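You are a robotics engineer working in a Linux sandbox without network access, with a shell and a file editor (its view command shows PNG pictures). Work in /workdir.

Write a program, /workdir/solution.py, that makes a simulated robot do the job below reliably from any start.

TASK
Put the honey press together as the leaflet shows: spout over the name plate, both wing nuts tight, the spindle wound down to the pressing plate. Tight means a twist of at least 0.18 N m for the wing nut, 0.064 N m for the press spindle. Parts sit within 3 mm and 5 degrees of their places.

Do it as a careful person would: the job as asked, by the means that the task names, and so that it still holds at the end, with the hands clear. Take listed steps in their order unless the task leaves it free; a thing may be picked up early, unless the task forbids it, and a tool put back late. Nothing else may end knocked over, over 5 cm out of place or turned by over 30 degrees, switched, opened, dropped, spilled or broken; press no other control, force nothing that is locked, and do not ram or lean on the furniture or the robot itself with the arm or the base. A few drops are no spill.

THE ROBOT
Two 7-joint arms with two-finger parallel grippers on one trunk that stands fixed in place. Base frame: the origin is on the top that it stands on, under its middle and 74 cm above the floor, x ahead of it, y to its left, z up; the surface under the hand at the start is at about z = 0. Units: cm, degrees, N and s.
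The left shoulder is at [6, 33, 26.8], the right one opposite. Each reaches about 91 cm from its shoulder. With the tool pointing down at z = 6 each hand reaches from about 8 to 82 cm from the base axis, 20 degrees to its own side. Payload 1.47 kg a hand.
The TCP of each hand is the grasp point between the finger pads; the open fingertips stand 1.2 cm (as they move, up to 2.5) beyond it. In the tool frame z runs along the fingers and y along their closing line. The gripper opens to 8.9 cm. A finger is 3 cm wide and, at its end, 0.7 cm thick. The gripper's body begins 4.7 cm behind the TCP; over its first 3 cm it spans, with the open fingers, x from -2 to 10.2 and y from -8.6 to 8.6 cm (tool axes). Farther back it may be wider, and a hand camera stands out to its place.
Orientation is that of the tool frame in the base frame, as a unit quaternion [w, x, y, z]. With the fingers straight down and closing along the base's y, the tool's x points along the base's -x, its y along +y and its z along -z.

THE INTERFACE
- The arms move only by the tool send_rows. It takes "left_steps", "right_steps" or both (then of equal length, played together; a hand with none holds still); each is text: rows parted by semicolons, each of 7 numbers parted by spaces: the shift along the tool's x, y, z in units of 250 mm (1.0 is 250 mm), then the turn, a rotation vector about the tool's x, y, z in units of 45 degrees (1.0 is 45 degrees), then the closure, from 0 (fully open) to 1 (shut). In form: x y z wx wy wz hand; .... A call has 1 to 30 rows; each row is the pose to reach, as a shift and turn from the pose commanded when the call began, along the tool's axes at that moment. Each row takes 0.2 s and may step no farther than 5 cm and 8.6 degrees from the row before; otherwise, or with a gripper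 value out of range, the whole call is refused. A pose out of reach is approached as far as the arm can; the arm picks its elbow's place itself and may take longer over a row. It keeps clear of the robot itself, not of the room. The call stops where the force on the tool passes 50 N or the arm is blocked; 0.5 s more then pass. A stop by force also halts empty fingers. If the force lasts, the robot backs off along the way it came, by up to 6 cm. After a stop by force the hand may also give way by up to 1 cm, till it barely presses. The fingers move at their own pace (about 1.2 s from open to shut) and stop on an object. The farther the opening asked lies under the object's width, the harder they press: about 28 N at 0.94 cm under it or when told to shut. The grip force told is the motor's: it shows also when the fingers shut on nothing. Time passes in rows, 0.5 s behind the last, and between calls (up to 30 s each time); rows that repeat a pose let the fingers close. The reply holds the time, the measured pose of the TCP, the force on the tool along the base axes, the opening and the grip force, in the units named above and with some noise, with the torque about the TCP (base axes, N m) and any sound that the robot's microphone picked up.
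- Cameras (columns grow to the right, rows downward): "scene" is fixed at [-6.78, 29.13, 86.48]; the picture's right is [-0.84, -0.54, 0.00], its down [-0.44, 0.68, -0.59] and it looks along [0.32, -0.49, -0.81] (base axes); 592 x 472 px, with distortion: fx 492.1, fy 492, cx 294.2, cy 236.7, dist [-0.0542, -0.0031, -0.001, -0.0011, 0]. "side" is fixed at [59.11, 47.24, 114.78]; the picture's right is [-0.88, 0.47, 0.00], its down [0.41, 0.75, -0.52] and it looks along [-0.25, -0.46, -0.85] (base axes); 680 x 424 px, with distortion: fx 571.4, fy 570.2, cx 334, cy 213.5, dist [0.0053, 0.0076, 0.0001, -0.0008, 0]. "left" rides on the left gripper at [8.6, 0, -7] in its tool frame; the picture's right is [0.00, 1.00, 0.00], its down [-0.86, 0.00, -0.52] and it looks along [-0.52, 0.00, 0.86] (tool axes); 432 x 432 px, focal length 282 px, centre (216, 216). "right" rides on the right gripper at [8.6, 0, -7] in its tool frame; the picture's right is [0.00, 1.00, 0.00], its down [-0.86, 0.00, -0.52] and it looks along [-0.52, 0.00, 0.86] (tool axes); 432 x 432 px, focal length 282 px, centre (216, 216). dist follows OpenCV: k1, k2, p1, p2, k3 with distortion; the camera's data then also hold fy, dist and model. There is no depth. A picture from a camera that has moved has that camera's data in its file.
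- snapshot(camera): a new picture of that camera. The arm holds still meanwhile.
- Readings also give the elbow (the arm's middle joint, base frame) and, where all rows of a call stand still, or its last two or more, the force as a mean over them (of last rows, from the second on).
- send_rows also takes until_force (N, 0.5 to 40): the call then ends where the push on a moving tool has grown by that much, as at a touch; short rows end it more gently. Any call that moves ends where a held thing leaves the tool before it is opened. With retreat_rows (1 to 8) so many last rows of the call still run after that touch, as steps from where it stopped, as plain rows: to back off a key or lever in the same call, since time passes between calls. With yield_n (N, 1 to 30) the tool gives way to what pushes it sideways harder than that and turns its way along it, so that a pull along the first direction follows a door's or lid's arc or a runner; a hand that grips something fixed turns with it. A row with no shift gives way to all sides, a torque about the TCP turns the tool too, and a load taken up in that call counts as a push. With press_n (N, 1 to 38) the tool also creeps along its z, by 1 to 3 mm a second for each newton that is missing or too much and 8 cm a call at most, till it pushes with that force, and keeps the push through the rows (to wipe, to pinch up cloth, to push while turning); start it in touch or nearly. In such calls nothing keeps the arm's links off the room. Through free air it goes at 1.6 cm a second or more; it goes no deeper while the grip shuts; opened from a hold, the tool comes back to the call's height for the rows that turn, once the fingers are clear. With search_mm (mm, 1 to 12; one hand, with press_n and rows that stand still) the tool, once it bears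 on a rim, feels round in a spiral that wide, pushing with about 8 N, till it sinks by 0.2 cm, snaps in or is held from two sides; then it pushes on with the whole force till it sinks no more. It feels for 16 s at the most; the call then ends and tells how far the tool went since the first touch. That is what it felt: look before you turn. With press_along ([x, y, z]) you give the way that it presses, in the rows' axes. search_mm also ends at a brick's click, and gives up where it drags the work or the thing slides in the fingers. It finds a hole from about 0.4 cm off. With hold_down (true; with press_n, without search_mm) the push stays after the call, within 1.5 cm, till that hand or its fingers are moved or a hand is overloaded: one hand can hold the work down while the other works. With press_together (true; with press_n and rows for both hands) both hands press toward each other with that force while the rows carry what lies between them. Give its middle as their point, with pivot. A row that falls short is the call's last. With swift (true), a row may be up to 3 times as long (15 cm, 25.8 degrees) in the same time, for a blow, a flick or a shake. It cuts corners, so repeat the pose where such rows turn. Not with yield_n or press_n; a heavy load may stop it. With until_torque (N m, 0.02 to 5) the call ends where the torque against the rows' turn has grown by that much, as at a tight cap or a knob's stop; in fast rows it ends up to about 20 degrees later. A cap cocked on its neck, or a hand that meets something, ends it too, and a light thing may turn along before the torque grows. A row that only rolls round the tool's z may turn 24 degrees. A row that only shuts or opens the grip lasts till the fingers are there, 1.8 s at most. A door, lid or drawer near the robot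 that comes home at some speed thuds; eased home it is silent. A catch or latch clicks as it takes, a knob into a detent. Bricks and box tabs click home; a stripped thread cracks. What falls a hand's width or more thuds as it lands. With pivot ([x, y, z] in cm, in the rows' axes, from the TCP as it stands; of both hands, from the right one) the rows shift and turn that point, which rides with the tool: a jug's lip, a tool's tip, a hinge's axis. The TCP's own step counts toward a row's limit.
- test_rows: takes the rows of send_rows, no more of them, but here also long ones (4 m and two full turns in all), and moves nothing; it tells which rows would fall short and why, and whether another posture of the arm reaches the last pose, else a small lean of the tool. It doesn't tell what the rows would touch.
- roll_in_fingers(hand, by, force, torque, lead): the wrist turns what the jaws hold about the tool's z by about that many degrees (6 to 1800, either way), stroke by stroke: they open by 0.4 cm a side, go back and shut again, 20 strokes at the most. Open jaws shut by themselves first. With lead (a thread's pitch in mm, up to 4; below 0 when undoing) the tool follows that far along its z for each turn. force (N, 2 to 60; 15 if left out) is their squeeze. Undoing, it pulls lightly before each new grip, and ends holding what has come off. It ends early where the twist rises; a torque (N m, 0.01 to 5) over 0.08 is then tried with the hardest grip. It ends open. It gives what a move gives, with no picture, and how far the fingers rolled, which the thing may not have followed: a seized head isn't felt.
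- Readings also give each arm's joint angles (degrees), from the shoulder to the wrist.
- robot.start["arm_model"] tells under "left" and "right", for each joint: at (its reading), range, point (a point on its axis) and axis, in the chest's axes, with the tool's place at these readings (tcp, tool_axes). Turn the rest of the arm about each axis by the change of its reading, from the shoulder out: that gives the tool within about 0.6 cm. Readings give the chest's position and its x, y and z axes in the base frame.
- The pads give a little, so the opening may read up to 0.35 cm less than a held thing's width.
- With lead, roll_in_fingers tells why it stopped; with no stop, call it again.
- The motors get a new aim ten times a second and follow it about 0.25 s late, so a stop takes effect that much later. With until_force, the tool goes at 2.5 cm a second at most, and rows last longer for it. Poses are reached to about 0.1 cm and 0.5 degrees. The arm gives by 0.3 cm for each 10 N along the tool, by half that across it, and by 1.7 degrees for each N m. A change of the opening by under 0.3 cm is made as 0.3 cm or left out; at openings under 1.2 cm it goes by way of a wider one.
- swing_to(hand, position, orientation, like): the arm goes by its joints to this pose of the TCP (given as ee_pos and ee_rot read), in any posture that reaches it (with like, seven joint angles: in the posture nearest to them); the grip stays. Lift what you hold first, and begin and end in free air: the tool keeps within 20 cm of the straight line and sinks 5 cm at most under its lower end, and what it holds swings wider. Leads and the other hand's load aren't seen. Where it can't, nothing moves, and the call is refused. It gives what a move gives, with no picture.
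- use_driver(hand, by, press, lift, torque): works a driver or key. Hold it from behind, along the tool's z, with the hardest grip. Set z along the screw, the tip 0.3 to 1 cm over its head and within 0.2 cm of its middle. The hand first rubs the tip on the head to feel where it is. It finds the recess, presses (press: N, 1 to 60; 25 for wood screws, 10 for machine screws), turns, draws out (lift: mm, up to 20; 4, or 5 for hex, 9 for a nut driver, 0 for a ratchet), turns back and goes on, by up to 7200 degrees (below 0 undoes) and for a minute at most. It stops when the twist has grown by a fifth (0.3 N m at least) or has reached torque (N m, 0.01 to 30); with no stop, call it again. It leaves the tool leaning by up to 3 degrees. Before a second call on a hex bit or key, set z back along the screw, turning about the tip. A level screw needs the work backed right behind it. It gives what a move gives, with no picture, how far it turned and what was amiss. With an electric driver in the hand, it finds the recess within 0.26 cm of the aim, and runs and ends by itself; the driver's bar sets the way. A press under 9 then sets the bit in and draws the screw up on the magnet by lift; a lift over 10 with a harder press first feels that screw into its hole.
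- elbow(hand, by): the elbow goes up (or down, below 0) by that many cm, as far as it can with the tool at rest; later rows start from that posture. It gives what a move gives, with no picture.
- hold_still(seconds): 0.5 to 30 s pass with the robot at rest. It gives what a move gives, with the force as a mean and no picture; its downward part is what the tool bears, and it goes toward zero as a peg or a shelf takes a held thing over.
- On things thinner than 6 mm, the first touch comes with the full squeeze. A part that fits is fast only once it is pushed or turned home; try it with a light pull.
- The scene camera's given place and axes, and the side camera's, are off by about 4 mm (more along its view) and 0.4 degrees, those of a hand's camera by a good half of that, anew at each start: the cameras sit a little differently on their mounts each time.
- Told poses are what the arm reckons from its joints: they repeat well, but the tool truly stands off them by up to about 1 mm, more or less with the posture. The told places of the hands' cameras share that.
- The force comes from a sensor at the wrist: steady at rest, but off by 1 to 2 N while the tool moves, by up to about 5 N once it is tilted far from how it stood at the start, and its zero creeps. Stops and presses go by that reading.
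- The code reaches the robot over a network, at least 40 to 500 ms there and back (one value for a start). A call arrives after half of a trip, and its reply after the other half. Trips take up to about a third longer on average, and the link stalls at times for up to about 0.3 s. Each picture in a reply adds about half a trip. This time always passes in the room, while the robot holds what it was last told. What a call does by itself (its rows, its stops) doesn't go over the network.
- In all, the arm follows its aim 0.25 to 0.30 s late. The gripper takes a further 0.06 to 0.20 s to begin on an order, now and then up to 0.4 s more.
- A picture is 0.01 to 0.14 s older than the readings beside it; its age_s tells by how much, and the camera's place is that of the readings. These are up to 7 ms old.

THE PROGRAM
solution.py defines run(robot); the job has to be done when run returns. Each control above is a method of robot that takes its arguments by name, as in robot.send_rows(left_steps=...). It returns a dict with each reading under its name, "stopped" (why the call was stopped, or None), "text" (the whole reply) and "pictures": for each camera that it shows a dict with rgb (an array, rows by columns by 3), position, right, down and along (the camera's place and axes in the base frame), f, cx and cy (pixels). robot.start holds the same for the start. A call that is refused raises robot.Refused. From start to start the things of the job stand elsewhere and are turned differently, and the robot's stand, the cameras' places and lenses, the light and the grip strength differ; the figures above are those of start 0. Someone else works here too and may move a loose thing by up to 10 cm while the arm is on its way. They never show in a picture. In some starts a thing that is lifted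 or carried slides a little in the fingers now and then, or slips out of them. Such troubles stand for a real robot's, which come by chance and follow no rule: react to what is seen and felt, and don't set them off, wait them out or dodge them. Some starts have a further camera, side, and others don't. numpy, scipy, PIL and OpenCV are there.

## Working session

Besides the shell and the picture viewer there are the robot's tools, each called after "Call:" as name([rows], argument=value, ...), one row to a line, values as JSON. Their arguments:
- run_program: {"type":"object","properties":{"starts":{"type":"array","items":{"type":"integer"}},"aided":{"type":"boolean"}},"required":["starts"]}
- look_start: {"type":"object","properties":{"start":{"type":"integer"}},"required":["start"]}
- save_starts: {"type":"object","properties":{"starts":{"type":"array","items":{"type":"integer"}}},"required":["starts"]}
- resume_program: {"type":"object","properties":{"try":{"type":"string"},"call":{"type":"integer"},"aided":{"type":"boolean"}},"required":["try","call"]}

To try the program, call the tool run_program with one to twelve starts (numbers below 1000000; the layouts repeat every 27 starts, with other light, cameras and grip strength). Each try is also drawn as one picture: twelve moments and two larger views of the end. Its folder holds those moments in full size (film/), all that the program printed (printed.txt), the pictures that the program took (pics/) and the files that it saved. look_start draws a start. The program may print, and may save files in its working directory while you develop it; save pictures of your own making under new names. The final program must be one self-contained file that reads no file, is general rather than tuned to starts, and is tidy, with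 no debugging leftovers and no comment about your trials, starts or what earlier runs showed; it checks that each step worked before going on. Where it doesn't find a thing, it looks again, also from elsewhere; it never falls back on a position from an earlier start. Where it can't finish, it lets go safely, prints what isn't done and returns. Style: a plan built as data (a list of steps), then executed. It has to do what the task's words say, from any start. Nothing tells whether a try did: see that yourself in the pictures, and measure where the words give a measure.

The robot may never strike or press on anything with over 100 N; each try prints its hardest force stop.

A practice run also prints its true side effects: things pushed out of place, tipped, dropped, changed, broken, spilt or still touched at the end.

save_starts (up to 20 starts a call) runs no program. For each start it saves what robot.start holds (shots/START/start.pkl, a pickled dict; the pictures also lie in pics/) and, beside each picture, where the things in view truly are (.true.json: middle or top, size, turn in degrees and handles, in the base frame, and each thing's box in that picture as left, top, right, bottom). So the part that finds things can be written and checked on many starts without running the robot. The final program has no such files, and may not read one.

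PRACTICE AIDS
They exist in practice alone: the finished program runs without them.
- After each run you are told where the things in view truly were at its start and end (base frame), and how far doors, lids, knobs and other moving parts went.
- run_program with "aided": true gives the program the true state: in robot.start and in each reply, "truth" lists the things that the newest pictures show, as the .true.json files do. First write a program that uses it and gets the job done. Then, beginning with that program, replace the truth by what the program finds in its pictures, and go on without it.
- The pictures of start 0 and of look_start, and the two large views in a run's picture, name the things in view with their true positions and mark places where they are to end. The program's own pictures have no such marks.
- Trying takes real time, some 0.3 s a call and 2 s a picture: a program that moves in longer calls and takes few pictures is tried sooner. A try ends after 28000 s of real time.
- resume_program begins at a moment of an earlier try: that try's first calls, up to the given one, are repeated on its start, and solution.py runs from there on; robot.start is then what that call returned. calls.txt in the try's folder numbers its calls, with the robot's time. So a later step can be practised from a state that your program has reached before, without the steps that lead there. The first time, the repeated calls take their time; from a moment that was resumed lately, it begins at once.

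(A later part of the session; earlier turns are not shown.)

```bash
cd /workdir; kill 6642 6645; cat src/10_geom.py src/20_parts.py src/30_kin.py
```

```text
"""Assembles the honey press as its leaflet shows.

The hand cameras find the parts, whose models are fitted to the edges in the pictures. A model
of the arms chooses grips and postures that keep clear of the room. The job is the list PLAN at
the end of this file; every step is checked by a look, or by the twist felt, before the next.
Lengths are in cm, angles in degrees, poses are 4 x 4 matrices in the base frame.
"""
import contextlib
import copy
import itertools
import math
from dataclasses import dataclass, replace

import cv2
import numpy as np
from scipy import ndimage
from scipy.sparse.csgraph import dijkstra
from scipy.spatial.transform import Rotation


class Setback(Exception):
    """A step did not work out this time and may be tried again."""


# ---------------------------------------------------------------------------- poses

def pose(position=(0, 0, 0), axes=None):
    T = np.eye(4)
    T[:3, 3] = position
    if axes is not None:
        T[:3, :3] = axes
    return T


def shift(x=0.0, y=0.0, z=0.0):
    return pose((x, y, z))


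def turn(axis, angle):
    return pose(axes=Rotation.from_euler(axis, angle, degrees=True).as_matrix())


def nudge(v):
    """The pose given by a shift v[:3] and a rotation vector v[3:6]."""
    return pose(v[:3], cv2.Rodrigues(np.radians(np.array(v[3:6], float)))[0])


def inverse(T):
    return pose(-T[:3, :3].T @ T[:3, 3], T[:3, :3].T)


def apply(T, points):
    return points @ T[:3, :3].T + T[:3, 3]


def difference(A, B):
    """The shift and rotation vector that lead from A to B, along A's axes."""
    D = inverse(A) @ B
    return np.r_[D[:3, 3], Rotation.from_matrix(D[:3, :3]).as_rotvec(degrees=True)]


def apart(A, B):
    """Distance and angle between two poses."""
    v = difference(A, B)
    return np.linalg.norm(v[:3]), np.linalg.norm(v[3:])


def heading(T):
    """The direction of a pose's x axis, seen from above."""
    return math.degrees(math.atan2(T[1, 0], T[0, 0]))


def lean(T):
    """The angle between a pose's z axis and the vertical."""
    return math.degrees(math.acos(np.clip(T[2, 2], -1, 1)))


def wrap(angle, period=360):
    return (angle + period / 2) % period - period / 2


def unit(v):
    return v / np.maximum(np.linalg.norm(v, axis=-1, keepdims=True), 1e-9)


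def standing(x, y, z=0.0, yaw=0.0):
    return shift(x, y, z) @ turn('z', yaw)


def levelled(T, z):
    return standing(*T[:2, 3], z, heading(T))


def circle(radius, count):
    angles = np.linspace(0, 2 * np.pi, count, endpoint=False)
    return radius * np.c_[np.cos(angles), np.sin(angles)]


DOWN = turn('y', 180)


# ---------------------------------------------------------------------------- solids

class Solid:
    """A convex prism or a tube along its own z. It serves for clearance, sight and edges.

    Its colour is the one seen from above. Without foot, the edges at its lower end do not show.
    """

    def __init__(self, span, outline=None, radius=None, bore=0.0, at=None, colour=None, foot=True):
        self.span, self.radius, self.bore, self.colour, self.foot = span, radius, bore, colour, foot
        self.at = np.eye(4) if at is None else at
        self.outline = None if outline is None else np.array(outline, float)
        self.normals = np.array([[0, 0, -1.0], [0, 0, 1.0]])
        self.offsets = np.array([-span[0], span[1]], float)
        if outline is not None:
            side = np.roll(self.outline, -1, 0) - self.outline
            out = unit(np.c_[side[:, 1], -side[:, 0]])
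            out *= np.sign(np.sum(out * (self.outline - self.outline.mean(0)), 1))[:, None]
            self.normals = np.r_[self.normals, np.c_[out, np.zeros(len(out))]]
            self.offsets = np.r_[self.offsets, np.sum(out * self.outline, 1)]

    def placed(self, T):
        other = copy.copy(self)
        other.at = T @ self.at
        return other

    @property
    def corners(self):
        around = circle(self.radius, 16) if self.outline is None else self.outline
        return apply(self.at, np.array([(x, y, z) for x, y in around for z in self.span]))

    def distance(self, points):
        """Signed distance of points from the surface; never too large."""
        local = (points - self.at[:3, 3]) @ self.at[:3, :3]
        along = np.maximum(self.span[0] - local[..., 2], local[..., 2] - self.span[1])
        if self.outline is None:
            across = np.hypot(local[..., 0], local[..., 1])
            across = np.maximum(across - self.radius, self.bore - across if self.bore else -np.inf)
        else:
            across = (local @ self.normals[2:].T - self.offsets[2:]).max(-1)
        return np.hypot(np.maximum(along, 0), np.maximum(across, 0)) + np.minimum(np.maximum(along, across), 0)

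    def hides(self, eye, points):
        """Which of the points the solid hides from the eye."""
        back = inverse(self.at)
        eye = apply(back, eye)
        ray = apply(back, points) - eye
        slope = ray @ self.normals.T
        t = (self.offsets - 0.01 - self.normals @ eye) / np.where(np.abs(slope) < 1e-9, 1e-9, slope)
        enter = np.where(slope <= -1e-9, t, 0).max(1)
        leave = np.where(slope > -1e-9, t, 1).min(1)
        hollow = 0
        if self.outline is None:
            a, b = np.sum(ray[:, :2] ** 2, 1) + 1e-12, ray[:, :2] @ eye[:2]

            def chord(radius):
                half = np.sqrt(np.maximum(b * b - a * (eye[:2] @ eye[:2] - radius ** 2), 0))
                return np.maximum(enter, (-b - half) / a), np.minimum(leave, (half - b) / a)

            enter, leave = chord(self.radius - 0.02)
            if self.bore:
                first, last = chord(self.bore + 0.02)
                hollow = np.maximum(last - first, 0)
        return (leave - enter - hollow) * np.linalg.norm(ray, axis=1) > 0.01

    def edges(self, eye, step):
        """Points on the edges and on the contour seen from the eye, and their tangents."""
        lines, points, tangents = [], [], []
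        ends = self.span if self.foot else self.span[1:]
        ex, ey, _ = apply(inverse(self.at), eye)
        if self.outline is None:
            for radius, z in itertools.product({self.radius, self.bore} - {0}, ends):
                x, y = circle(1, max(12, int(2 * np.pi * radius / step))).T
                points.append(np.c_[radius * x, radius * y, np.full(len(x), z)])
                tangents.append(np.c_[-y, x, 0 * x])
            if math.hypot(ex, ey) > self.radius:
                for side in (-1, 1):
                    a = math.atan2(ey, ex) + side * math.acos(self.radius / math.hypot(ex, ey))
                    lines.append([(self.radius * math.cos(a), self.radius * math.sin(a), z) for z in self.span])
        else:
            facing = self.normals[2:, :2] @ (ex, ey) > self.offsets[2:]
            sharp = (facing != np.roll(facing, 1)) | (len(facing) == 4)
            for a, b, shows in zip(self.outline, np.roll(self.outline, -1, 0), sharp):
                lines += [[(*a, z), (*b, z)] for z in ends] + [[(*a, z) for z in self.span]] * int(shows)
        for a, b in np.array(lines, float).reshape(-1, 2, 3):
            count = int(np.linalg.norm(b - a) / step + 0.5)
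            points.append(a + (b - a) * ((np.arange(count) + 0.5) / max(count, 1))[:, None])
            tangents.append(np.tile(unit(b - a), (count, 1)))
        return apply(self.at, np.concatenate(points)), np.concatenate(tangents) @ self.at[:3, :3].T


def box(xs, ys, zs, **more):
    return Solid(zs, [(xs[0], ys[0]), (xs[1], ys[0]), (xs[1], ys[1]), (xs[0], ys[1])], **more)


def tube(radius, span, bore=0.0, **more):
    return Solid(span, radius=radius, bore=bore, **more)


def placed(solids, T):
    return [solid.placed(T) for solid in solids]


def concealed(eye, points, solids):
    """Which of the points some solid hides from the eye."""
    hidden = np.zeros(len(points), bool)
    line = np.linspace(eye, points.mean(0), 12)
    slack = np.linalg.norm(line[1] - line[0]) + np.linspace(0, np.linalg.norm(points - line[-1], axis=1).max(), 12)
    for solid in solids:
        if np.any(solid.distance(line) < slack):
            hidden |= solid.hides(eye, points)
    return hidden


# ---------------------------------------------------------------------------- the parts
# Each part has its origin in the middle of its underside, with z up as it ends up in the press.
# The frame's name plate faces its -x; the pan's spout lies along its x.

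POST = 7.8            # from the middle of the frame to each post
BASE_TOP = 1.8
SHOULDER = 13.5       # where the cross bar rests on the posts
STUD_TOP = 16.0
PAN_FLOOR = 0.4
COMB_TOP = 5.2
BAR_TOP = 1.6
BUSH_TOP = 2.4
PLATE_TOP = 4.8
SPINDLE_TOP = 9.2
KNOB_BOTTOM = 7.6
WING = [(0.8, 0.18), (1.7, 0.65), (2.0, 1.9), (1.73, 2.18), (1.25, 2.18), (0.8, 1.3)]
KNOB = [(2.46 * math.cos(a), 2.46 * math.sin(a)) for lobe in range(0, 360, 60) for a in np.radians([lobe - 7, lobe + 7])]

SHAPES = {
    'frame': [box((-6.69, 6.69), (-9.95, 9.95), (0.65, 1.63), colour='red'),
              tube(6.47, (BASE_TOP, 2.28), 6.06, foot=False)]
    + [tube(radius, span, at=shift(y=y)) for y in (-POST, POST)
       for radius, span in ((0.72, (BASE_TOP, SHOULDER)), (0.37, (SHOULDER, 15.92)))],
    'pan': [tube(5.82, (0, 3), 5.53, colour='grey', foot=False), tube(4.73, (PAN_FLOOR, 1.08), 4.52, foot=False),
            tube(0.55, (5.8, 8.8), at=shift(z=1.0) @ turn('y', 90))],
    'basket': [tube(4.3, (0, 8), 4.04, colour='yellow', foot=False), tube(4.04, (0, 5.25), foot=False)],
    'plate': [tube(3.93, (0, 0.7), colour='grey', foot=False), tube(1.1, (0.7, 4.78))],
    'bar': [box((-9.69, 9.69), (-1.49, 1.49), (0, 1.57), colour='red'), tube(1.37, (BAR_TOP, BUSH_TOP), 0.76)]
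    + [tube(0.44, (1.56, 1.58), at=shift(x), foot=False) for x in (-POST, POST)],
    'nut': [tube(0.89, (0, 1.2), 0.42, colour='amber')]
    + [Solid((-0.16, 0.16), WING, at=turn('z', a) @ turn('x', 90), colour='amber') for a in (0, 180)],
    'spindle': [Solid((KNOB_BOTTOM, 9.1), KNOB, colour='black'), tube(0.57, (0.85, KNOB_BOTTOM), colour='grey'),
                tube(0.4, (0, 0.85))],
    'rest': [box((-7, 7), (-2.2, 2.2), (0, 0.77), colour='wood'), tube(1.7, (0.8, 4), 0.63)]
    + [tube(0.25, (0.8, 1.7), at=shift(x)) for x in (-5, 5)],
    'leaflet': [Solid((-21, 21), [(-9.6, 0), (9.6, 0), (8.75, 26.2)], at=turn('x', 90), colour='other')],
}


@dataclass
class Lie:
    """A way for a thing to lie about: its pose, the turn after which it looks the same (0 if it is
    round), and how far it may stray from that pose along and about its own axes."""
    at: np.ndarray
    period: float
    leeway: tuple = (0.8, 0.8, 0.05, 0.3, 0.3, 5)


LIES = {
    'frame': [Lie(shift(), 180)],
    'leaflet': [Lie(turn('z', -30), 60, (2, 2, 0.05, 0.1, 0.5, 4))],
    'rest': [Lie(shift(), 180)],
    'basket': [Lie(shift(), 0)],
    'pan': [Lie(shift(), 0)],
    'plate': [Lie(shift(), 0)],
    'bar': [Lie(shift(), 180)],
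    'spindle': [Lie(shift(z=0.8), 60, (0.8, 0.8, 0.2, 2, 2, 15))]
    + [Lie(shift(0, 5, 0.45) @ turn('x', 73) @ turn('z', roll), 360, (0.8, 0.4, 0.8, 5, 8, 12)) for roll in (0, 30)],
    'nut': [Lie(shift(z=0.6), 180, (0.5, 0.5, 0.6, 2, 2, 15)),
            Lie(shift(0, 1.1, 1.1) @ turn('x', 90), 360, (0.5, 0.5, 0.5, 4, 15, 8))],
}


# ---------------------------------------------------------------------------- model of the arms

LINKS = np.array([[0, 0, 0], [0, 0, 0], [0, 0, 29.3], [5.25, 0, 0], [-7.75, 0, 34.25], [0, 0, 0],
                  [-7.6, 0, 9.7], [0, 0, 14.98]])
CAMERA = shift(8.585, 0, -7.008) @ turn('y', -31.13) @ turn('z', 90)
WIDEST = 8.88
# link, one end, other end, radius: of the right arm; the left one is its mirror image
CAPSULES = [(0, (0, -1.5, 0), (0, 5, 0), 5.3),
            (1, (0, 8, 0), (0, 8, 12), 4.8), (1, (0, 5, 12.5), (0, 0, 12.5), 5.0), (1, (0, 0, 16), (0, 0, 19), 4.7),
            (2, (0, 0, -7), (4, 0, -2), 4.7), (2, (5.25, 1, 0), (5.25, -5, 0), 4.9),
            (3, (0, -7.5, 0), (-7.75, -7.5, 9), 4.3), (3, (-7.75, -4, 9.5), (-7.75, 0, 9.5), 4.6),
            (3, (-7.75, 0, 13), (-7.75, 0, 18), 4.3),
            (4, (0, -1, -14), (0, -6, -7), 3.7), (4, (0, -6.3, -3.5), (0, -6.3, 0), 3.7),
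            (5, (0, -3, 0), (0, 1.5, 0), 4.2), (5, (-4, 0, 0), (-7.6, 0, -1), 4.2), (5, (-7.6, 0, 2), (-7.6, 0, 9), 4.1)]
MAST = [((0, 0, 0), (0, 0, 5), 5.0), ((7, 0, 8), (-11, 0, 10), 3.5), ((0.5, 0, 10), (-16.5, 0, 70), 2.4),
        ((-15, 0, 76), (-11, 0, 83), 7.0)]
# margins to the room: of the links, the hand's body, the fingers and the travelling hand; to the robot itself
LINK_MARGIN, HAND_MARGIN, FINGER_MARGIN, TRAVEL_MARGIN, SELF_MARGIN = 1.8, 0.7, 0.08, 2.2, 1.0


def beads(a, b, radius, gap=3.5):
    """Spheres (x, y, z, radius) that fill a capsule."""
    count = 1 + math.ceil(math.dist(a, b) / gap)
    return np.c_[np.linspace(a, b, count), np.full(count, radius)]


def fingertip(opening):
    """How far the fingertips stand beyond the TCP."""
    return math.sqrt(5.5 ** 2 - (opening / 2 - 0.89) ** 2) - 3.0


def finger_spheres(opening):
    y, z = opening / 2, fingertip(opening)
    side = [(x, y + 0.35, z - back, 0.35) for x in np.linspace(-1.2, 1.2, 5) for back in (0.35, 0.95)]
    side += [(x, y + 0.6, z - back, 0.6) for x in (-0.95, 0, 0.95) for back in (1.5, 2.5, 3.5)]
    return np.array([(x, s * y, z, r) for x, y, z, r in side for s in (-1, 1)])


def hand_spheres(opening):
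    y, z = opening / 2, fingertip(opening)
    a = math.radians(40.2) - math.asin((y - 0.89) / 5.5)
    knuckle = (3.5 + 4.4 * math.cos(a) - 2.4 * math.sin(a), -9.1 + 4.4 * math.sin(a) + 2.4 * math.cos(a))
    side = [(0, y + 1.3, z - 5, 1.4), (0, (y + 1.3 + knuckle[0]) / 2, (z - 5 + knuckle[1]) / 2, 1.4),
            (0, *knuckle, 1.3), (0, 1.2, -6.7, 2.1), (0, 3.6, -6.7, 2.1), (1.3, 4.7, -5.5, 0.8),
            (-1.3, 4.7, -5.5, 0.8), (0, 2.7, -9.5, 2.9), (0, 1.2, -12.5, 3.9), (0, 4.8, -16.5, 1.3)]
    middle = [(8.7, 0, -8.3, 2.8), (5.3, 0, -11, 1.4), (-4, 0, -10, 2.6), (-4, 0, -13, 2.6), (0, 0, -9, 3.0)]
    return np.array([(x, s * y, z, r) for x, y, z, r in side for s in (-1, 1)] + middle)


def hand_solids(opening):
    """What of the hand gets in the way of its camera."""
    y, z = opening / 2, fingertip(opening)
    return [box((-1.6, 1.6), sorted((s * (y - 0.08), s * (y + thick))), span) for s in (-1, 1)
            for thick, span in ((0.85, (z - 1, z + 0.1)), (1.35, (z - 4.3, z - 0.7)), (4.5, (-8, z - 4)))]


def carried(frames, spheres):
    """The spheres' middles for each of many poses."""
    return spheres[:, :3] @ frames[:, :3, :3].transpose(0, 2, 1) + frames[:, None, :3, 3]


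def room_gap(middles, radii, solids):
    """For each set of spheres, its least distance from the solids."""
    gap = np.full(len(middles), np.inf)
    low, high = middles.min(1), middles.max(1)
    bound = np.linalg.norm(high - low, axis=1) / 2 + radii.max() + 4
    for solid in solids:
        near = solid.distance((low + high) / 2) < bound
        if near.any():
            gap[near] = np.minimum(gap[near], (solid.distance(middles[near]) - radii).min(1))
    return gap


def sphere_gap(middles, radii, others, other_radii):
    square = np.sum(middles ** 2, -1)[..., None] + np.sum(others ** 2, -1)[..., None, :] \
        - 2 * middles @ np.swapaxes(others, -1, -2)
    return (np.sqrt(np.maximum(square, 0)) - radii[:, None] - other_radii).min((1, 2))


class Room:
    """What an arm must keep clear of: solids, the table first, and spheres of the robot's other parts.

    A hand that travels has a load, which may be empty, and keeps a wider margin.
    """

    def __init__(self, solids, robot, openings, load=None):
        self.solids, self.robot, self.travel = solids, robot, load is not None
        self.body = np.concatenate([hand_spheres(w) for w in openings] + [load] * self.travel)
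        self.fingers = np.concatenate([finger_spheres(w) for w in openings])
        self.hand = np.r_[self.body, self.fingers[::3]]

    def hand_gap(self, tools):
        """Clearance of the hand and its load at many tool poses."""
        spheres, margin = (self.hand, TRAVEL_MARGIN) if self.travel else (self.body, HAND_MARGIN)
        middles = carried(tools, spheres)
        gaps = [room_gap(middles, spheres[:, 3] + margin, self.solids),
                sphere_gap(middles, spheres[:, 3] + SELF_MARGIN, self.robot[:, :3], self.robot[:, 3])]
        if not self.travel:
            middles, radii = carried(tools, self.fingers), self.fingers[:, 3] + FINGER_MARGIN
            table = room_gap(middles, radii - 0.25, self.solids[:1])    # the fingertips may touch it
            gaps += [4 * room_gap(middles, radii, self.solids[1:]), np.where(table < 0, table, np.inf)]
        return np.min(gaps, 0)

    def route_gap(self, corners, step):
        """The hand's least clearance along each of many routes, given by their corner poses."""
        return self.hand_gap(sampled(corners, step).reshape(-1, 4, 4)).reshape(len(corners), -1).min(1)


class Chain:
    """Kinematics and shape of one arm. Its methods take many postures at once."""

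    def __init__(self, model, chest):
        self.shoulder = np.array(model['point'][0]) + chest
        mirror = math.copysign(1, model['axis'][0][2])
        self.signs = np.array([mirror, 1, mirror, 1, mirror, 1, mirror])
        self.limits = np.array(model['range'], float).T
        self.spheres = [np.concatenate([beads(a, b, r) for k, a, b, r in CAPSULES if k == link]) * [1, mirror, 1, 1]
                        for link in range(6)]
        x, y, z = self.shoulder
        self.column = np.r_[beads((x, y, 2), (x, y, z - 5), 4.8), [(x, y, -1, 6.6)]]
        self.starts = self.random_postures(200)

    def random_postures(self, count):
        return np.random.default_rng(1).uniform([-110, -70, -90, 50, -150, 10, -170],
                                                [130, 50, 90, 150, 150, 130, 170], (count, 7))

    def frames(self, q):
        """The frames of the seven links and of the tool."""
        angles = np.radians(np.atleast_2d(q) * self.signs)
        T = np.tile(pose(self.shoulder), (len(angles), 1, 1))
        frames = np.empty((len(angles), 8, 4, 4))
        for k, (c, s) in enumerate(zip(np.cos(angles).T[:, :, None], np.sin(angles).T[:, :, None])):
            T[:, :3, 3] += T[:, :3, :3] @ LINKS[k]
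            i, j = (2, 0) if k % 2 else (0, 1)
            T[:, :3, i], T[:, :3, j] = c * T[:, :3, i] + s * T[:, :3, j], c * T[:, :3, j] - s * T[:, :3, i]
            frames[:, k] = T
        frames[:, 7] = T @ (pose(LINKS[7]) @ turn('z', 180))
        return frames

    def jacobian(self, frames):
        """The transposed Jacobians, with 20 cm counted as one radian."""
        axes = np.stack([frames[:, j, :3, 2 - j % 2] for j in range(7)], 1) * self.signs[:, None]
        return np.concatenate([np.cross(axes, frames[:, 7:, :3, 3] - frames[:, :7, :3, 3]) / 20, axes], 2)

    def steadiness(self, q):
        """Below 0 for postures so near to a singular one that the elbow's way cannot be foreseen."""
        J = self.jacobian(self.frames(q))
        return 12 * (np.sqrt(np.abs(np.linalg.eigvalsh(J.transpose(0, 2, 1) @ J)[:, 0])) - 0.2)

    def track(self, q, goals, rounds, damping=1e-4):
        """Goes to the goals with the least joint motion, as the robot does. Gives the miss too."""
        for k in range(rounds + 1):
            frames = self.frames(q)
            tool = frames[:, 7]
            spin = Rotation.from_matrix(goals[:, :3, :3] @ tool[:, :3, :3].transpose(0, 2, 1)).as_rotvec()
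            error = np.c_[(goals[:, :3, 3] - tool[:, :3, 3]) / 20, spin]
            if k == rounds:
                return q, 20 * np.linalg.norm(error, axis=1)
            J = self.jacobian(frames)
            step = (J @ np.linalg.solve(J.transpose(0, 2, 1) @ J + damping * np.eye(6), error[..., None]))[..., 0]
            q = q + np.degrees(step / np.maximum(1, np.abs(step).max(1, keepdims=True) / 0.6))

    def body(self, q, opening):
        """All spheres of the arm in one posture."""
        frames = self.frames(q)[0]
        groups = list(zip(frames, self.spheres)) + [(frames[7], hand_spheres(opening)),
                                                    (frames[7], finger_spheres(opening)[::5])]
        return np.concatenate([np.c_[apply(T, s[:, :3]), s[:, 3]] for T, s in groups])

    def clearance(self, q, room):
        """By how much each posture keeps its margins; below 0 it does not."""
        frames = self.frames(q)
        links = [(carried(frames[:, k], s), s[:, 3]) for k, s in enumerate(self.spheres)]
        links.append((carried(frames[:, 7], room.hand), room.hand[:, 3]))

        def group(*which):
            return np.concatenate([links[k][0] for k in which], 1), np.concatenate([links[k][1] for k in which])

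        arm, radii = group(1, 2, 3, 4, 5)
        gaps = [room.hand_gap(frames[:, 7]), room_gap(arm, radii + LINK_MARGIN, room.solids),
                sphere_gap(arm, radii + SELF_MARGIN, room.robot[:, :3], room.robot[:, 3]),
                sphere_gap(*group(3, 4, 5, 6), self.column[:, :3], self.column[:, 3] + SELF_MARGIN),
                sphere_gap(*group(4, 5, 6), *group(0, 1)) - SELF_MARGIN,
                sphere_gap(*group(6), *group(2, 3)) - SELF_MARGIN,
                np.minimum(q - self.limits[0] - 8, self.limits[1] - 8 - q).min(1) / 8,
                (q[:, 3] - 35) / 8]
        return np.min(gaps, 0)

    def follow(self, q, tools, room):
        """Runs each posture along its row of tool poses; gives the last posture and least clearance."""
        q, gap = q.copy(), np.full(len(q), np.inf)
        for k in range(tools.shape[1]):
            alive = np.flatnonzero(gap > -1)
            if not len(alive):
                break
            q[alive], miss = self.track(q[alive], tools[alive, k], 2)
            gap[alive] = np.min([gap[alive], np.where(miss < 0.1, self.steadiness(q[alive]), -9),
                                 self.clearance(q[alive], room)], 0)
        return q, gap

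    def way(self, start, goal, room, tilt=180):
        """Postures between which the joints may move in straight lines from start to goal."""
        ends = np.array([start, goal])
        end_gaps = np.minimum(self.clearance(ends, room), 1.0) - 0.15
        pointing = self.frames(ends)[:, 7, :3, 2]
        upright = np.cos(min(np.pi, np.arccos(np.clip(-pointing[:, 2].max(), -1, 1)) + np.radians(tilt)))

        def free(q):
            away = np.abs(q[:, None] - ends).max(2)
            need = np.minimum(end_gaps + np.maximum(away - 6, 0) / 15, 1.0).min(1)
            return (self.clearance(q, room) >= need) & (-self.frames(q)[:, 7, 2, 2] >= upright)

        def line(a, b):
            return np.linspace(a, b, 2 + int(np.max(np.abs(b - a) * [2, 2, 2, 2, 1, 1, 0.6]) / 5))

        if free(line(start, goal)).all():
            return [goal]
        rng = np.random.default_rng(2)
        for spread in (1.0, 2.0):
            nodes = start + (goal - start) * rng.uniform(-0.2, 1.2, (500, 1)).clip(0, 1) \
                + rng.normal(0, spread, (500, 7)) * rng.uniform(4, 20, (500, 1))
            nodes = np.r_[ends, nodes[free(nodes) & (self.steadiness(nodes) > 0)][:160]]
            lengths = np.linalg.norm((nodes[:, None] - nodes) * [1, 1, 1, 1, 0.7, 0.7, 0.4], axis=2) + 15
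            checked = set()
            for _ in range(500):
                cost, before = dijkstra(lengths, indices=0, return_predecessors=True)
                if not np.isfinite(cost[1]):
                    break
                path = [1]
                while path[0]:
                    path.insert(0, before[path[0]])
                for a, b in zip(path, path[1:]):
                    if (a, b) not in checked and not free(line(nodes[a], nodes[b])).all():
                        lengths[a, b] = lengths[b, a] = 0
                        break
                    checked.add((a, b))
                else:
                    return list(nodes[path[1:]])
        return None


def sampled(corners, step=2.5, angle=12):
    """Tool poses along many routes, each given by its corner poses."""
    corners = np.array(corners)
    tools = [corners[:, 0]]
    for A, B in zip(corners.transpose(1, 0, 2, 3), corners.transpose(1, 0, 2, 3)[1:]):
        move = B[:, :3, 3] - A[:, :3, 3]
        spin = Rotation.from_matrix(A[:, :3, :3].transpose(0, 2, 1) @ B[:, :3, :3]).as_rotvec(degrees=True)
        count = max(1, math.ceil(max(np.linalg.norm(move, axis=1).max() / step,
                                     np.linalg.norm(spin, axis=1).max() / angle)))
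        for t in np.arange(1, count + 1) / count:
            T = A.copy()
            T[:, :3, 3] += t * move
            T[:, :3, :3] = A[:, :3, :3] @ Rotation.from_rotvec(t * spin, degrees=True).as_matrix()
            tools.append(T)
    return np.stack(tools, 1)


def crowding(gap):
    """The cost of little clearance."""
    return 3 * np.exp(-np.clip(gap, 0, 3))


@dataclass
class Route:
    """Tool poses to pass in straight lines, what they stand for, and the posture found for the first."""
    corners: list
    cost: float = 0.0
    choice: object = None
    posture: np.ndarray = None
    straight: bool = False


def solve(chain, now, routes, room, travel, batch=20):
    """The routes that the arm can run, best first. The room 'travel' holds for the way there."""
    tools = sampled([route.corners for route in routes])
    gap = room.hand_gap(tools.reshape(-1, 4, 4)).reshape(len(routes), -1).min(1)
    gap = np.minimum(gap, travel.hand_gap(tools[:, 0]))
    here, room_now = chain.frames(now)[0, 7], chain.clearance(now[None], travel)[0]
    own = np.array([route.cost for route in routes])
    least = own + crowding(gap)
    turning = np.array([apart(here, T)[1] for T in tools[:, 0]])
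    order = [k for k in np.argsort(least + turning / 300, kind='stable') if gap[k] >= 0]

    def rate(q, which, straight):
        _, gaps = chain.follow(q, tools[which], room)
        costs = own[which] + crowding(gaps) + 0.5 * (not straight) + np.abs(q - now) @ [1, 1, 1, 1, 1, 1, 0.3] / 250 \
            + np.maximum(np.abs(q) - [130, 55, 130, 155, 130, 130, 135], 0).sum(1) / 30 + 2.5 * (q[:, 5] < 0)
        return [Route(routes[k].corners, cost, routes[k].choice, posture, straight)
                for k, cost, posture, left in zip(which, costs, q, gaps) if left >= 0]

    def settled(k, slack):
        return found and min(route.cost for route in found) < least[k] + slack

    found = []
    for first in range(0, len(order), batch):
        chosen = np.array(order[first:first + batch])
        if settled(chosen[0], 3):
            break
        q, gaps = chain.follow(np.tile(now, (len(chosen), 1)), sampled([[here, T] for T in tools[chosen, 0]])[:, 1:], travel)
        good = (gaps >= min(0.3, room_now - 0.1)) & (turning[chosen] < 150)
        found += rate(q[good], chosen[good], True)
        if settled(chosen[0], 1.3):
            break
        seeds = np.r_[[now], chain.starts[:800 // len(chosen)]]
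        which = np.repeat(chosen, len(seeds))
        q, _ = chain.track(np.tile(seeds, (len(chosen), 1)), tools[which, 0], 14, 1e-2)
        q, miss = chain.track(wrap(q), tools[which, 0], 2)
        good = (miss < 0.05) & np.all((q > chain.limits[0]) & (q < chain.limits[1]), 1)
        found += rate(q[good], which[good], False)
    return sorted(found, key=lambda route: route.cost)
```

```bash
cd /workdir; cat src/50_arm.py src/60_hands.py src/65_move.py
```

```text
# ---------------------------------------------------------------------------- driving the arms

class Arm:
    """One arm with its gripper and camera."""

    def __init__(self, robot, side, readings):
        self.robot, self.side, self.readings = robot, side, readings
        self.chain = Chain(robot.start['arm_model'][side], np.array(robot.start['chest position']))
        self.closure = 1 - self.reading('gripper_width') / WIDEST
        self.mount = np.zeros(6)            # how the camera truly sits, against what is told
        self.held, self.load = None, None   # the part in the fingers, and its pose in the tool's frame
        self.grip = None
        self.aim = self.tool                # the pose last commanded, from which the rows count

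    def reading(self, name):
        return np.array(self.readings[f'{self.side}_{name}'], float)

    @property
    def tool(self):
        w, x, y, z = self.reading('ee_rot')
        return pose(self.reading('ee_pos'), Rotation.from_quat([x, y, z, w]).as_matrix())

    @property
    def joints(self):
        return self.reading('joint angles')

    @property
    def opening(self):
        return float(self.reading('gripper_width'))

    def call(self, control, **arguments):
        try:
            reply = getattr(self.robot, control)(**arguments)
        except self.robot.Refused as refusal:
            raise Setback(f'{control} was refused: {refusal}') from None
        self.readings.update(reply)
        return reply

    def unhindered(self, reply):
        if reply['stopped']:
            raise Setback(f'the {self.side} arm was {reply["stopped"].split(";")[0]}')

    def send(self, rows, **options):
        """Sends rows, each a shift and a rotation vector along the tool's axes."""
        text = '; '.join(' '.join(f'{v:.5f}' for v in [*(row[:3] / 25), *(row[3:] / 45), np.clip(self.closure, 0, 1)])
                         for row in rows)
        aim = self.aim @ nudge(rows[-1])
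        reply = self.call('send_rows', **{f'{self.side}_steps': text}, **options)
        distance, angle = apart(aim, self.tool)
        as_told = distance < 0.2 and angle < 1 and not reply['stopped'] and 'press_n' not in options
        self.aim = aim @ nudge(0.3 * difference(aim, self.tool)) if as_told else self.tool
        return reply

    def glide(self, goal, step=3.0, **options):
        """Moves straight toward the goal; gives the last reply, which may tell of a stop."""
        while True:
            move = difference(self.aim, goal)
            count = max(1, math.ceil(max(np.linalg.norm(move[:3]) / step, np.linalg.norm(move[3:]) / 8)))
            rows = [move * k / count for k in range(1, min(count, 30) + 1)]
            aim = self.aim @ nudge(rows[-1])
            reply = self.send(rows, **options)
            if count <= 30 or reply['stopped'] or apart(self.tool, aim)[0] > 1 or apart(self.tool, aim)[1] > 3:
                return reply

    def move(self, goal, step=3.0, exact=False):
        """Moves straight to the goal, and with exact corrects what is left over."""
        for _ in range(3):
            self.unhindered(self.glide(goal, step))
            distance, angle = apart(self.tool, goal)
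            if distance < (0.07 if exact else 0.3) and angle < (0.3 if exact else 1.2):
                return
        if distance > 0.3 or angle > 1.2:
            raise Setback(f'the {self.side} arm fell short')

    def feel(self, goal, step=1.0, force=6):
        """Moves straight toward the goal until it touches something; gives the way that is left."""
        self.glide(goal, step, until_force=force)
        return apart(self.tool, goal)[0]

    def orbit(self, middle, angle, pitch, step=8, **options):
        """Turns the tool clockwise about the vertical through a point, sinking as on a thread."""
        tool, count = self.aim, math.ceil(angle / step)
        rows = []
        for part in np.arange(1, count + 1) / count * angle:
            goal = standing(*middle[:2], -pitch * part / 360, -part) @ shift(*-middle[:2]) @ tool
            rows.append(np.r_[difference(tool, goal)[:3], -part * tool[2, :3]])
        return self.send(rows, **options)

    def roll(self, angle):
        count = max(1, math.ceil(abs(angle) / 20))
        self.unhindered(self.send([np.r_[np.zeros(5), angle * k / count] for k in range(1, count + 1)]))

    def swing(self, posture):
        """Goes by the joints to a posture, in short pieces; tells whether the arm took that posture."""
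        start = self.joints
        path = self.chain.frames(np.linspace(start, posture, 21))[:, 7]
        chord = np.linspace(path[0, :3, 3], path[-1, :3, 3], 21)
        reply = None
        if np.linalg.norm(path[:, :3, 3] - chord, axis=1).max() < 14 and path[:, 2, 3].min() > chord[:, 2].min() - 3 \
                and np.all(np.abs(posture - start) < [90, 90, 90, 90, 150, 150, 150]):
            x, y, z, w = Rotation.from_matrix(path[-1, :3, :3]).as_quat()
            with contextlib.suppress(Setback):
                reply = self.call('swing_to', hand=self.side, position=path[-1, :3, 3].tolist(),
                                  orientation=[w, x, y, z], like=posture.tolist())
        if reply is None:
            return np.abs(posture - start).max() > 30 and self.swing((start + posture) / 2) and self.swing(posture)
        self.aim = self.tool
        self.unhindered(reply)
        return np.abs(self.joints - posture).max() < 12

    def open(self, width):
        self.closure = 1 - width / WIDEST
        self.send([np.zeros(6)])

    def rest(self, seconds=0.5):
        self.call('hold_still', seconds=seconds)

    def picture(self):
        self.rest()
        return View(self.call('snapshot', camera=self.side)['pictures'][self.side], self)



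# ---------------------------------------------------------------------------- grips

@dataclass(eq=False)
class Grip:
    at: np.ndarray      # the tool's pose in the part's frame
    width: float        # of the part between the pads
    opening: float      # of the jaws on the way in and out
    cost: float = 0.0
    beside: float = 0.0  # how far along its x the hand comes down before it slides to the grip

    def entry(self, T):
        return T @ self.at @ shift(self.beside)


def pinch(point, azimuth, tilt, depth, width):
    """The tool pose whose jaws close level along the azimuth and reach depth below the point.

    The tool leans by tilt about the closing line; above 0, its camera is on the upper side.
    """
    c, s = math.cos(math.radians(tilt)), abs(math.sin(math.radians(tilt)))
    from_tip = max((depth - 1.5 * s) / c, min(depth / (c + s), 0.6))
    aside = math.copysign(1.5 - (depth - from_tip * c) / s, tilt) if s > 1e-6 else 0.0
    return shift(*point) @ turn('z', azimuth - 90) @ DOWN @ turn('y', tilt) \
        @ shift(aside, 0, from_tip - fingertip(width))


TILTS = (0, 15, -15, 30)


def wall_grips(radius, rim, depth, width, azimuths, cost):
    return [Grip(pinch(apply(turn('z', a), np.array([radius, 0, rim - 0.8])), a + flip, tilt, depth - 0.8, width),
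                 width, 2.6, cost + abs(tilt) / 12) for a in azimuths for flip in (0, 180) for tilt in TILTS]


def upright_grips(kind):
    """The ways to hold a part that stands as it will in the press."""
    if kind == 'pan':
        return wall_grips(5.6, 3.0, 1.6, 0.4, [a for a in range(-150, 181, 15) if abs(a) > 25], 0)
    if kind == 'basket':
        return [Grip(pinch((0, 0, z), a, tilt, 1.0, 8.6), 8.6, WIDEST, abs(tilt) / 12 + z - 5.8, beside)
                for a in range(0, 360, 20) for tilt in TILTS for z in (5.8, 7.0) for beside in (3.2, -3.2)] \
            + wall_grips(4.03, 8.0, 2.1, 0.5, range(0, 360, 20), 7)
    if kind == 'plate':
        return [Grip(pinch((0, 0, 3.8), a, tilt, 1.0, 2.2), 2.2, 4.2, abs(tilt) / 12)
                for a in range(0, 360, 20) for tilt in TILTS]
    if kind == 'bar':
        return [Grip(pinch((x, 0, 0.9), a, tilt, 0.65, 3.0), 3.0, 5.0, abs(tilt) / 6 + 2 * abs(x))
                for a in (90, -90) for x in (0, -3, 3) for tilt in TILTS]
    if kind == 'nut':
        return [Grip(pinch((0, 0, 0.9), a, tilt, 0.75, 1.8), 1.8, 3.2, abs(tilt) / 12) for a in (90, -90) for tilt in TILTS] \
            + [Grip(pinch((0, 0, 1.9), a, tilt, 1.5, 4.0), 4.0, 5.2, 4 + abs(tilt) / 12) for a in (0, 180) for tilt in TILTS]
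    return [Grip(pinch((0, 0, 8.4), a, tilt, 1.0 + abs(tilt) / 50, 4.6), 4.6, 6.6, abs(tilt) / 12)
            for a in range(30, 390, 60) for tilt in TILTS]


def righting_grips(kind, T):
    """The grips in which a part that lies on its side at the pose T can be turned upright."""
    back, along = inverse(T), heading(T @ turn('y', -90))
    if kind == 'spindle':
        return [Grip(back @ pinch(apply(T, np.array([0, 0, 8.35])), along + 90, tilt, depth, 4.7), 4.7, 6.4,
                     abs(tilt - 40) / 20 + 2 - depth) for tilt in (50, 40, 30, 15, 0) for depth in (2.0, 1.4)]
    if kind == 'nut' and abs(T[2, 0]) < 0.45:
        # The jaws take it from wing tip to wing tip, and follow its roll as far as the table lets them.
        middle, bank = apply(T, np.array([0, 0, 1.8])), 0.6 * math.atan(T[2, 0] / T[2, 1])
        deepest = middle[2] + 0.1 - 2.7 * abs(math.sin(bank))
        return [Grip(turn('z', math.degrees(bank)) @ back @ pinch(middle, along + side, tilt, depth, 4.0), 4.0, 5.2,
                     abs(tilt) / 30 / depth + 4 * (min(deepest, 1.0) - depth))
                for side, tilt in ((-90, 0), (-90, -10), (-90, -20), (-90, -30), (90, 0), (90, 35), (90, 50))
                for depth in {min(deepest, 1.0), min(deepest, 0.65)} if abs(tilt) < 25 or depth > 0.62]
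    return []


def rough_grips(kind, T):
    """Grips in which the pads meet a part at two places that face each other, however it lies."""
    solids, grips = SHAPES[kind], []
    middle = shift(*bulk(kind)[:, :3].mean(0))
    along = heading(T @ turn('y', -90)) if lean(T) > 25 else heading(T)
    for azimuth, tilt in itertools.product(range(0, 360, 15), (0, 15, -15, -30, 35, 50)):
        tool = middle @ pose(axes=(inverse(T) @ turn('z', along + azimuth) @ DOWN @ turn('y', tilt))[:3, :3])
        eye = (tool @ shift(z=-500))[:3, 3]
        x, y, z = apply(inverse(tool), np.concatenate([solid.edges(eye, 0.1)[0] for solid in solids])).T
        for aside, tips in itertools.product(np.arange(-3, 3.1, 0.5), z.min() + np.arange(0.6, 3.5, 0.3)):
            between, well_on = (np.abs(x - aside) < 1.6) & (z < tips + 0.1), (np.abs(x - aside) < 1.2) & (z < tips - 0.3)
            if not well_on.any():
                continue
            low, high = y[between].min(), y[between].max()
            a, b = (np.c_[x, z][well_on & touches] for touches in (y < low + 0.06, y > high - 0.06))
            if len(a) and len(b) and high - low < 6:
                skew = np.linalg.norm(np.maximum(0, np.maximum(a.min(0) - b.max(0), b.min(0) - a.max(0)))) / (high - low)
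                both = np.r_[a, b]
                cost = 8 * skew + np.linalg.norm(both.mean(0)) / 2 + 0.3 / (0.2 + np.ptp(both, axis=0).max()) \
                    + np.hypot(aside - both[:, 0].mean(), tips - 0.8 - both[:, 1].mean()) / 2 + abs(tilt) / 60
                ends = tool @ shift(aside, (low + high) / 2, tips)
                if skew < 0.2 and (T @ ends)[2, 3] > 0.1 + 1.5 * abs((T @ ends)[2, 0]):
                    grips.append(Grip(ends @ shift(z=-fingertip(high - low)), high - low,
                                      math.ceil(2 * (high - low + 0.8)) / 2, cost))
    return grips


def nearly_upright(T):
    """Attitudes in which a part that lay at T is let go so that it comes to stand; best first."""
    return [turn('x', math.copysign(angle, T[2, 1])) for angle in (10, 20, 30)]


def shifts(kind, T):
    """Ways to bring a part elsewhere on the table, as grips and the attitude to leave it in; best first."""
    if lean(T) > 25:
        yield righting_grips(kind, T), T
    elif kind != 'spindle':
        yield upright_grips(kind), shift()
    yield rough_grips(kind, T), T


def bulk(kind):
    """Spheres that enclose a part, for its clearance while it is carried."""
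    def ring(radius, z, size):
        return [(radius * math.cos(a), radius * math.sin(a), z, size) for a in np.radians(np.arange(0, 360, 30))]

    return np.array({
        'pan': ring(4.6, 1.5, 1.7) + [(0, 0, 1.5, 1.6), (7.9, 0, 1.0, 1.0)],
        'basket': ring(3.0, 1.5, 1.7) + ring(3.0, 4, 1.7) + ring(3.0, 6.5, 1.7),
        'plate': ring(3.0, 0.6, 1.1) + [(0, 0, 1.2, 1.3)],
        'bar': [(x, 0, 1.0, 1.7) for x in np.linspace(-8.5, 8.5, 11)],
        'nut': [(0, 0, 0.8, 1.1), (1.3, 0, 1.4, 1.0), (-1.3, 0, 1.4, 1.0)],
        'spindle': ring(1.6, 8.4, 1.1) + [(0, 0, z, 0.7) for z in np.linspace(0.6, 7, 7)]}[kind])
# ---------------------------------------------------------------------------- moving about

PARKED = {'left': np.array([-10.0, -20, 0, 95, 0, 105, 0]), 'right': np.array([-8.0, -50, 8, 95, 0, 105, 0])}


class NoRoom(Setback):
    """The arm cannot get there and keep clear of the room."""


def kind_of(name):
    return name.split()[0]


def shape_of(name, T):
    return placed(SHAPES[kind_of(name)], T)


def lifted(T, spheres, height):
    """A pose raised, if need be, until the spheres that ride with it are above a height."""
    return shift(z=max(0, height - np.min(apply(T, spheres[:, :3])[:, 2] - spheres[:, 3]))) @ T


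class Bench:
    """What is known of the room: the table's corner between two walls, the things and the clutter.

    Until it has been seen, the walls are taken to be as near as the arms allow, and the back of
    the table to be full of tall things.
    """

    def __init__(self):
        self.corner = np.array([64.0, -47.0])
        self.clutter = [box((45, 200), (-200, 200), (0, 28))]
        self.poses = {}

    def things(self, without=()):
        return self.clutter + [solid for name, T in self.poses.items() if name not in without for solid in shape_of(name, T)]

    def travel_height(self):
        """The height above which the hand and its load clear the press."""
        return 3 + max([STUD_TOP + 1.2] + [solid.corners[:, 2].max() for name, T in self.poses.items()
                                           if name != 'leaflet' for solid in shape_of(name, T)])

    def solids(self, without=(), floor=0):
        x, y = self.corner
        return [box((-40, 200), (-200, 200), (-50, floor)), box((x, 300), (-300, 300), (0, 300)),
                box((-300, 300), (-300, y), (0, 300))] + self.things(without)

    def part_gap(self, name, poses, table=False):
        """How far a part stays from all else, in each of an array of poses."""
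        spheres = bulk(kind_of(name))
        gaps = room_gap(carried(poses.reshape(-1, 4, 4), spheres), spheres[:, 3], self.solids([name])[not table:])
        return gaps.reshape(poses.shape[:-2])


class Mover:
    """Takes one arm at a time to where it is needed, while the other is parked.

    The hand travels high, and goes straight down to its work and straight up from it.
    """

    def __init__(self, robot, bench):
        readings = dict(robot.start)
        self.bench = bench
        self.arms = [Arm(robot, side, readings) for side in ('right', 'left')]

    def other(self, arm):
        return self.arms[1 - self.arms.index(arm)]

    def rest_of_robot(self, arm, posture):
        other = self.other(arm)
        return np.concatenate([beads(*piece) for piece in MAST]
                              + [other.chain.column, other.chain.body(posture, WIDEST) + [0, 0, 0, 2.5]])

    def room(self, arm, openings, without=()):
        return Room(self.bench.solids([*without, arm.held]), self.rest_of_robot(arm, PARKED[self.other(arm).side]), openings)

    def travel(self, arm, held, load, openings=None, parked=True):
        """The room for travel with a part at the pose load in the hand."""
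        spheres = bulk(kind_of(held)) if held else np.zeros((0, 4))
        spheres[:, :3] = apply(load if held else np.eye(4), spheres[:, :3])
        other = self.other(arm)
        return Room(self.bench.solids([held], floor=10), self.rest_of_robot(arm, PARKED[other.side] if parked else other.joints),
                    openings or (arm.opening,), spheres)

    def rise(self, arm):
        up = lifted(arm.tool, self.travel(arm, arm.held, arm.load).hand, self.bench.travel_height())
        if apart(arm.tool, up)[0] > 0.5:
            arm.unhindered(arm.glide(up, step=2))

    def swing(self, arm, posture, room):
        for tilt in (20, 70, 70) if arm.held else (180, 180):
            way = arm.chain.way(arm.joints, posture, room, tilt)
            if way and all(arm.swing(q) for q in way):
                return
        raise NoRoom(f'there is no clear way for the {arm.side} arm')

    def park(self, arm):
        if np.abs(arm.joints - PARKED[arm.side]).max() > 12:
            self.rise(arm)
            self.swing(arm, PARKED[arm.side], self.travel(arm, arm.held, arm.load, parked=False))

    def plan(self, arm, routes, openings=None, without=(), carrying=None):
        """The routes that this arm can run, best first. Each gains two corners at the height for
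        travel: one well clear of the walls, and one straight above its beginning.

        With carrying, a (part, load, posture), the plan is for a later moment.
        """
        if not routes:
            return []
        if carrying is None:
            self.rise(arm)
        held, load, posture = carrying or (arm.held, arm.load, arm.joints)
        travel, height = self.travel(arm, held, load, openings), self.bench.travel_height()
        tops = np.array([lifted(route.corners[0], travel.hand, height) for route in routes])
        entries = np.array([shift(-x, y) @ tops for x in (0, 2) for y in (0, 2)])
        first = np.argmax([travel.hand_gap(tools) >= 0 for tools in entries], 0)
        routes = [Route([entries[first[k], k], tops[k], *route.corners], route.cost, route.choice)
                  for k, route in enumerate(routes)]
        routes = solve(arm.chain, posture, routes, self.room(arm, openings or (arm.opening,), without), travel)
        return [route for route in routes if not held or route.straight or route.posture[5] * posture[5] > 0]

    def start(self, arm, routes):
        """Brings the arm above the beginning of the first planned route that it can get to."""
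        self.park(self.other(arm))
        tried, before = [], arm.joints
        for route in routes:
            if len(tried) < 6 and all(np.abs(route.posture - posture).max() > 25 for posture in tried):
                tried.append(route.posture)
                with contextlib.suppress(NoRoom):
                    if route.straight and np.abs(arm.joints - before).max() < 3:
                        arm.move(route.corners[0])
                    else:
                        self.swing(arm, route.posture, self.travel(arm, arm.held, arm.load))
                    arm.move(route.corners[1])
                    return route
        raise NoRoom(f'the {arm.side} arm has no room')

    def go(self, arm, routes, openings=None, without=()):
        return self.start(arm, self.plan(arm, routes, openings, without))

    def look(self, arm, point, distances, tilts, azimuths, spots=None, without=()):
        """Takes a picture of a point. The choices are dicts of value: cost; spots should be in sight."""
        routes = []
        for (distance, a), (tilt, b), (azimuth, c) in itertools.product(distances.items(), tilts.items(), azimuths.items()):
            tool = viewpoint(point, azimuth, tilt, distance)
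            hidden = 0 if spots is None else np.mean(concealed((tool @ CAMERA)[:3, 3], spots, self.bench.things(without)))
            routes.append(Route([tool], a + b + c + 8 * hidden))
        arm.move(self.go(arm, routes).corners[-1], step=2)
        return arm.picture()


def viewpoint(point, azimuth, tilt, distance):
    """The tool pose that shows a point a little above the picture's middle, clear of the fingers."""
    sight = np.array([-math.sin(math.radians(24)), 0, math.cos(math.radians(24))])
    return shift(*point) @ turn('z', azimuth + 180) @ DOWN @ turn('y', tilt) @ shift(*-(CAMERA[:3, 3] + distance * sight))


def around(azimuth):
    """Azimuths to choose from, with their costs."""
    return {azimuth + aside: abs(aside) / 25 for aside in (0, 30, -30, 60, -60)}
```

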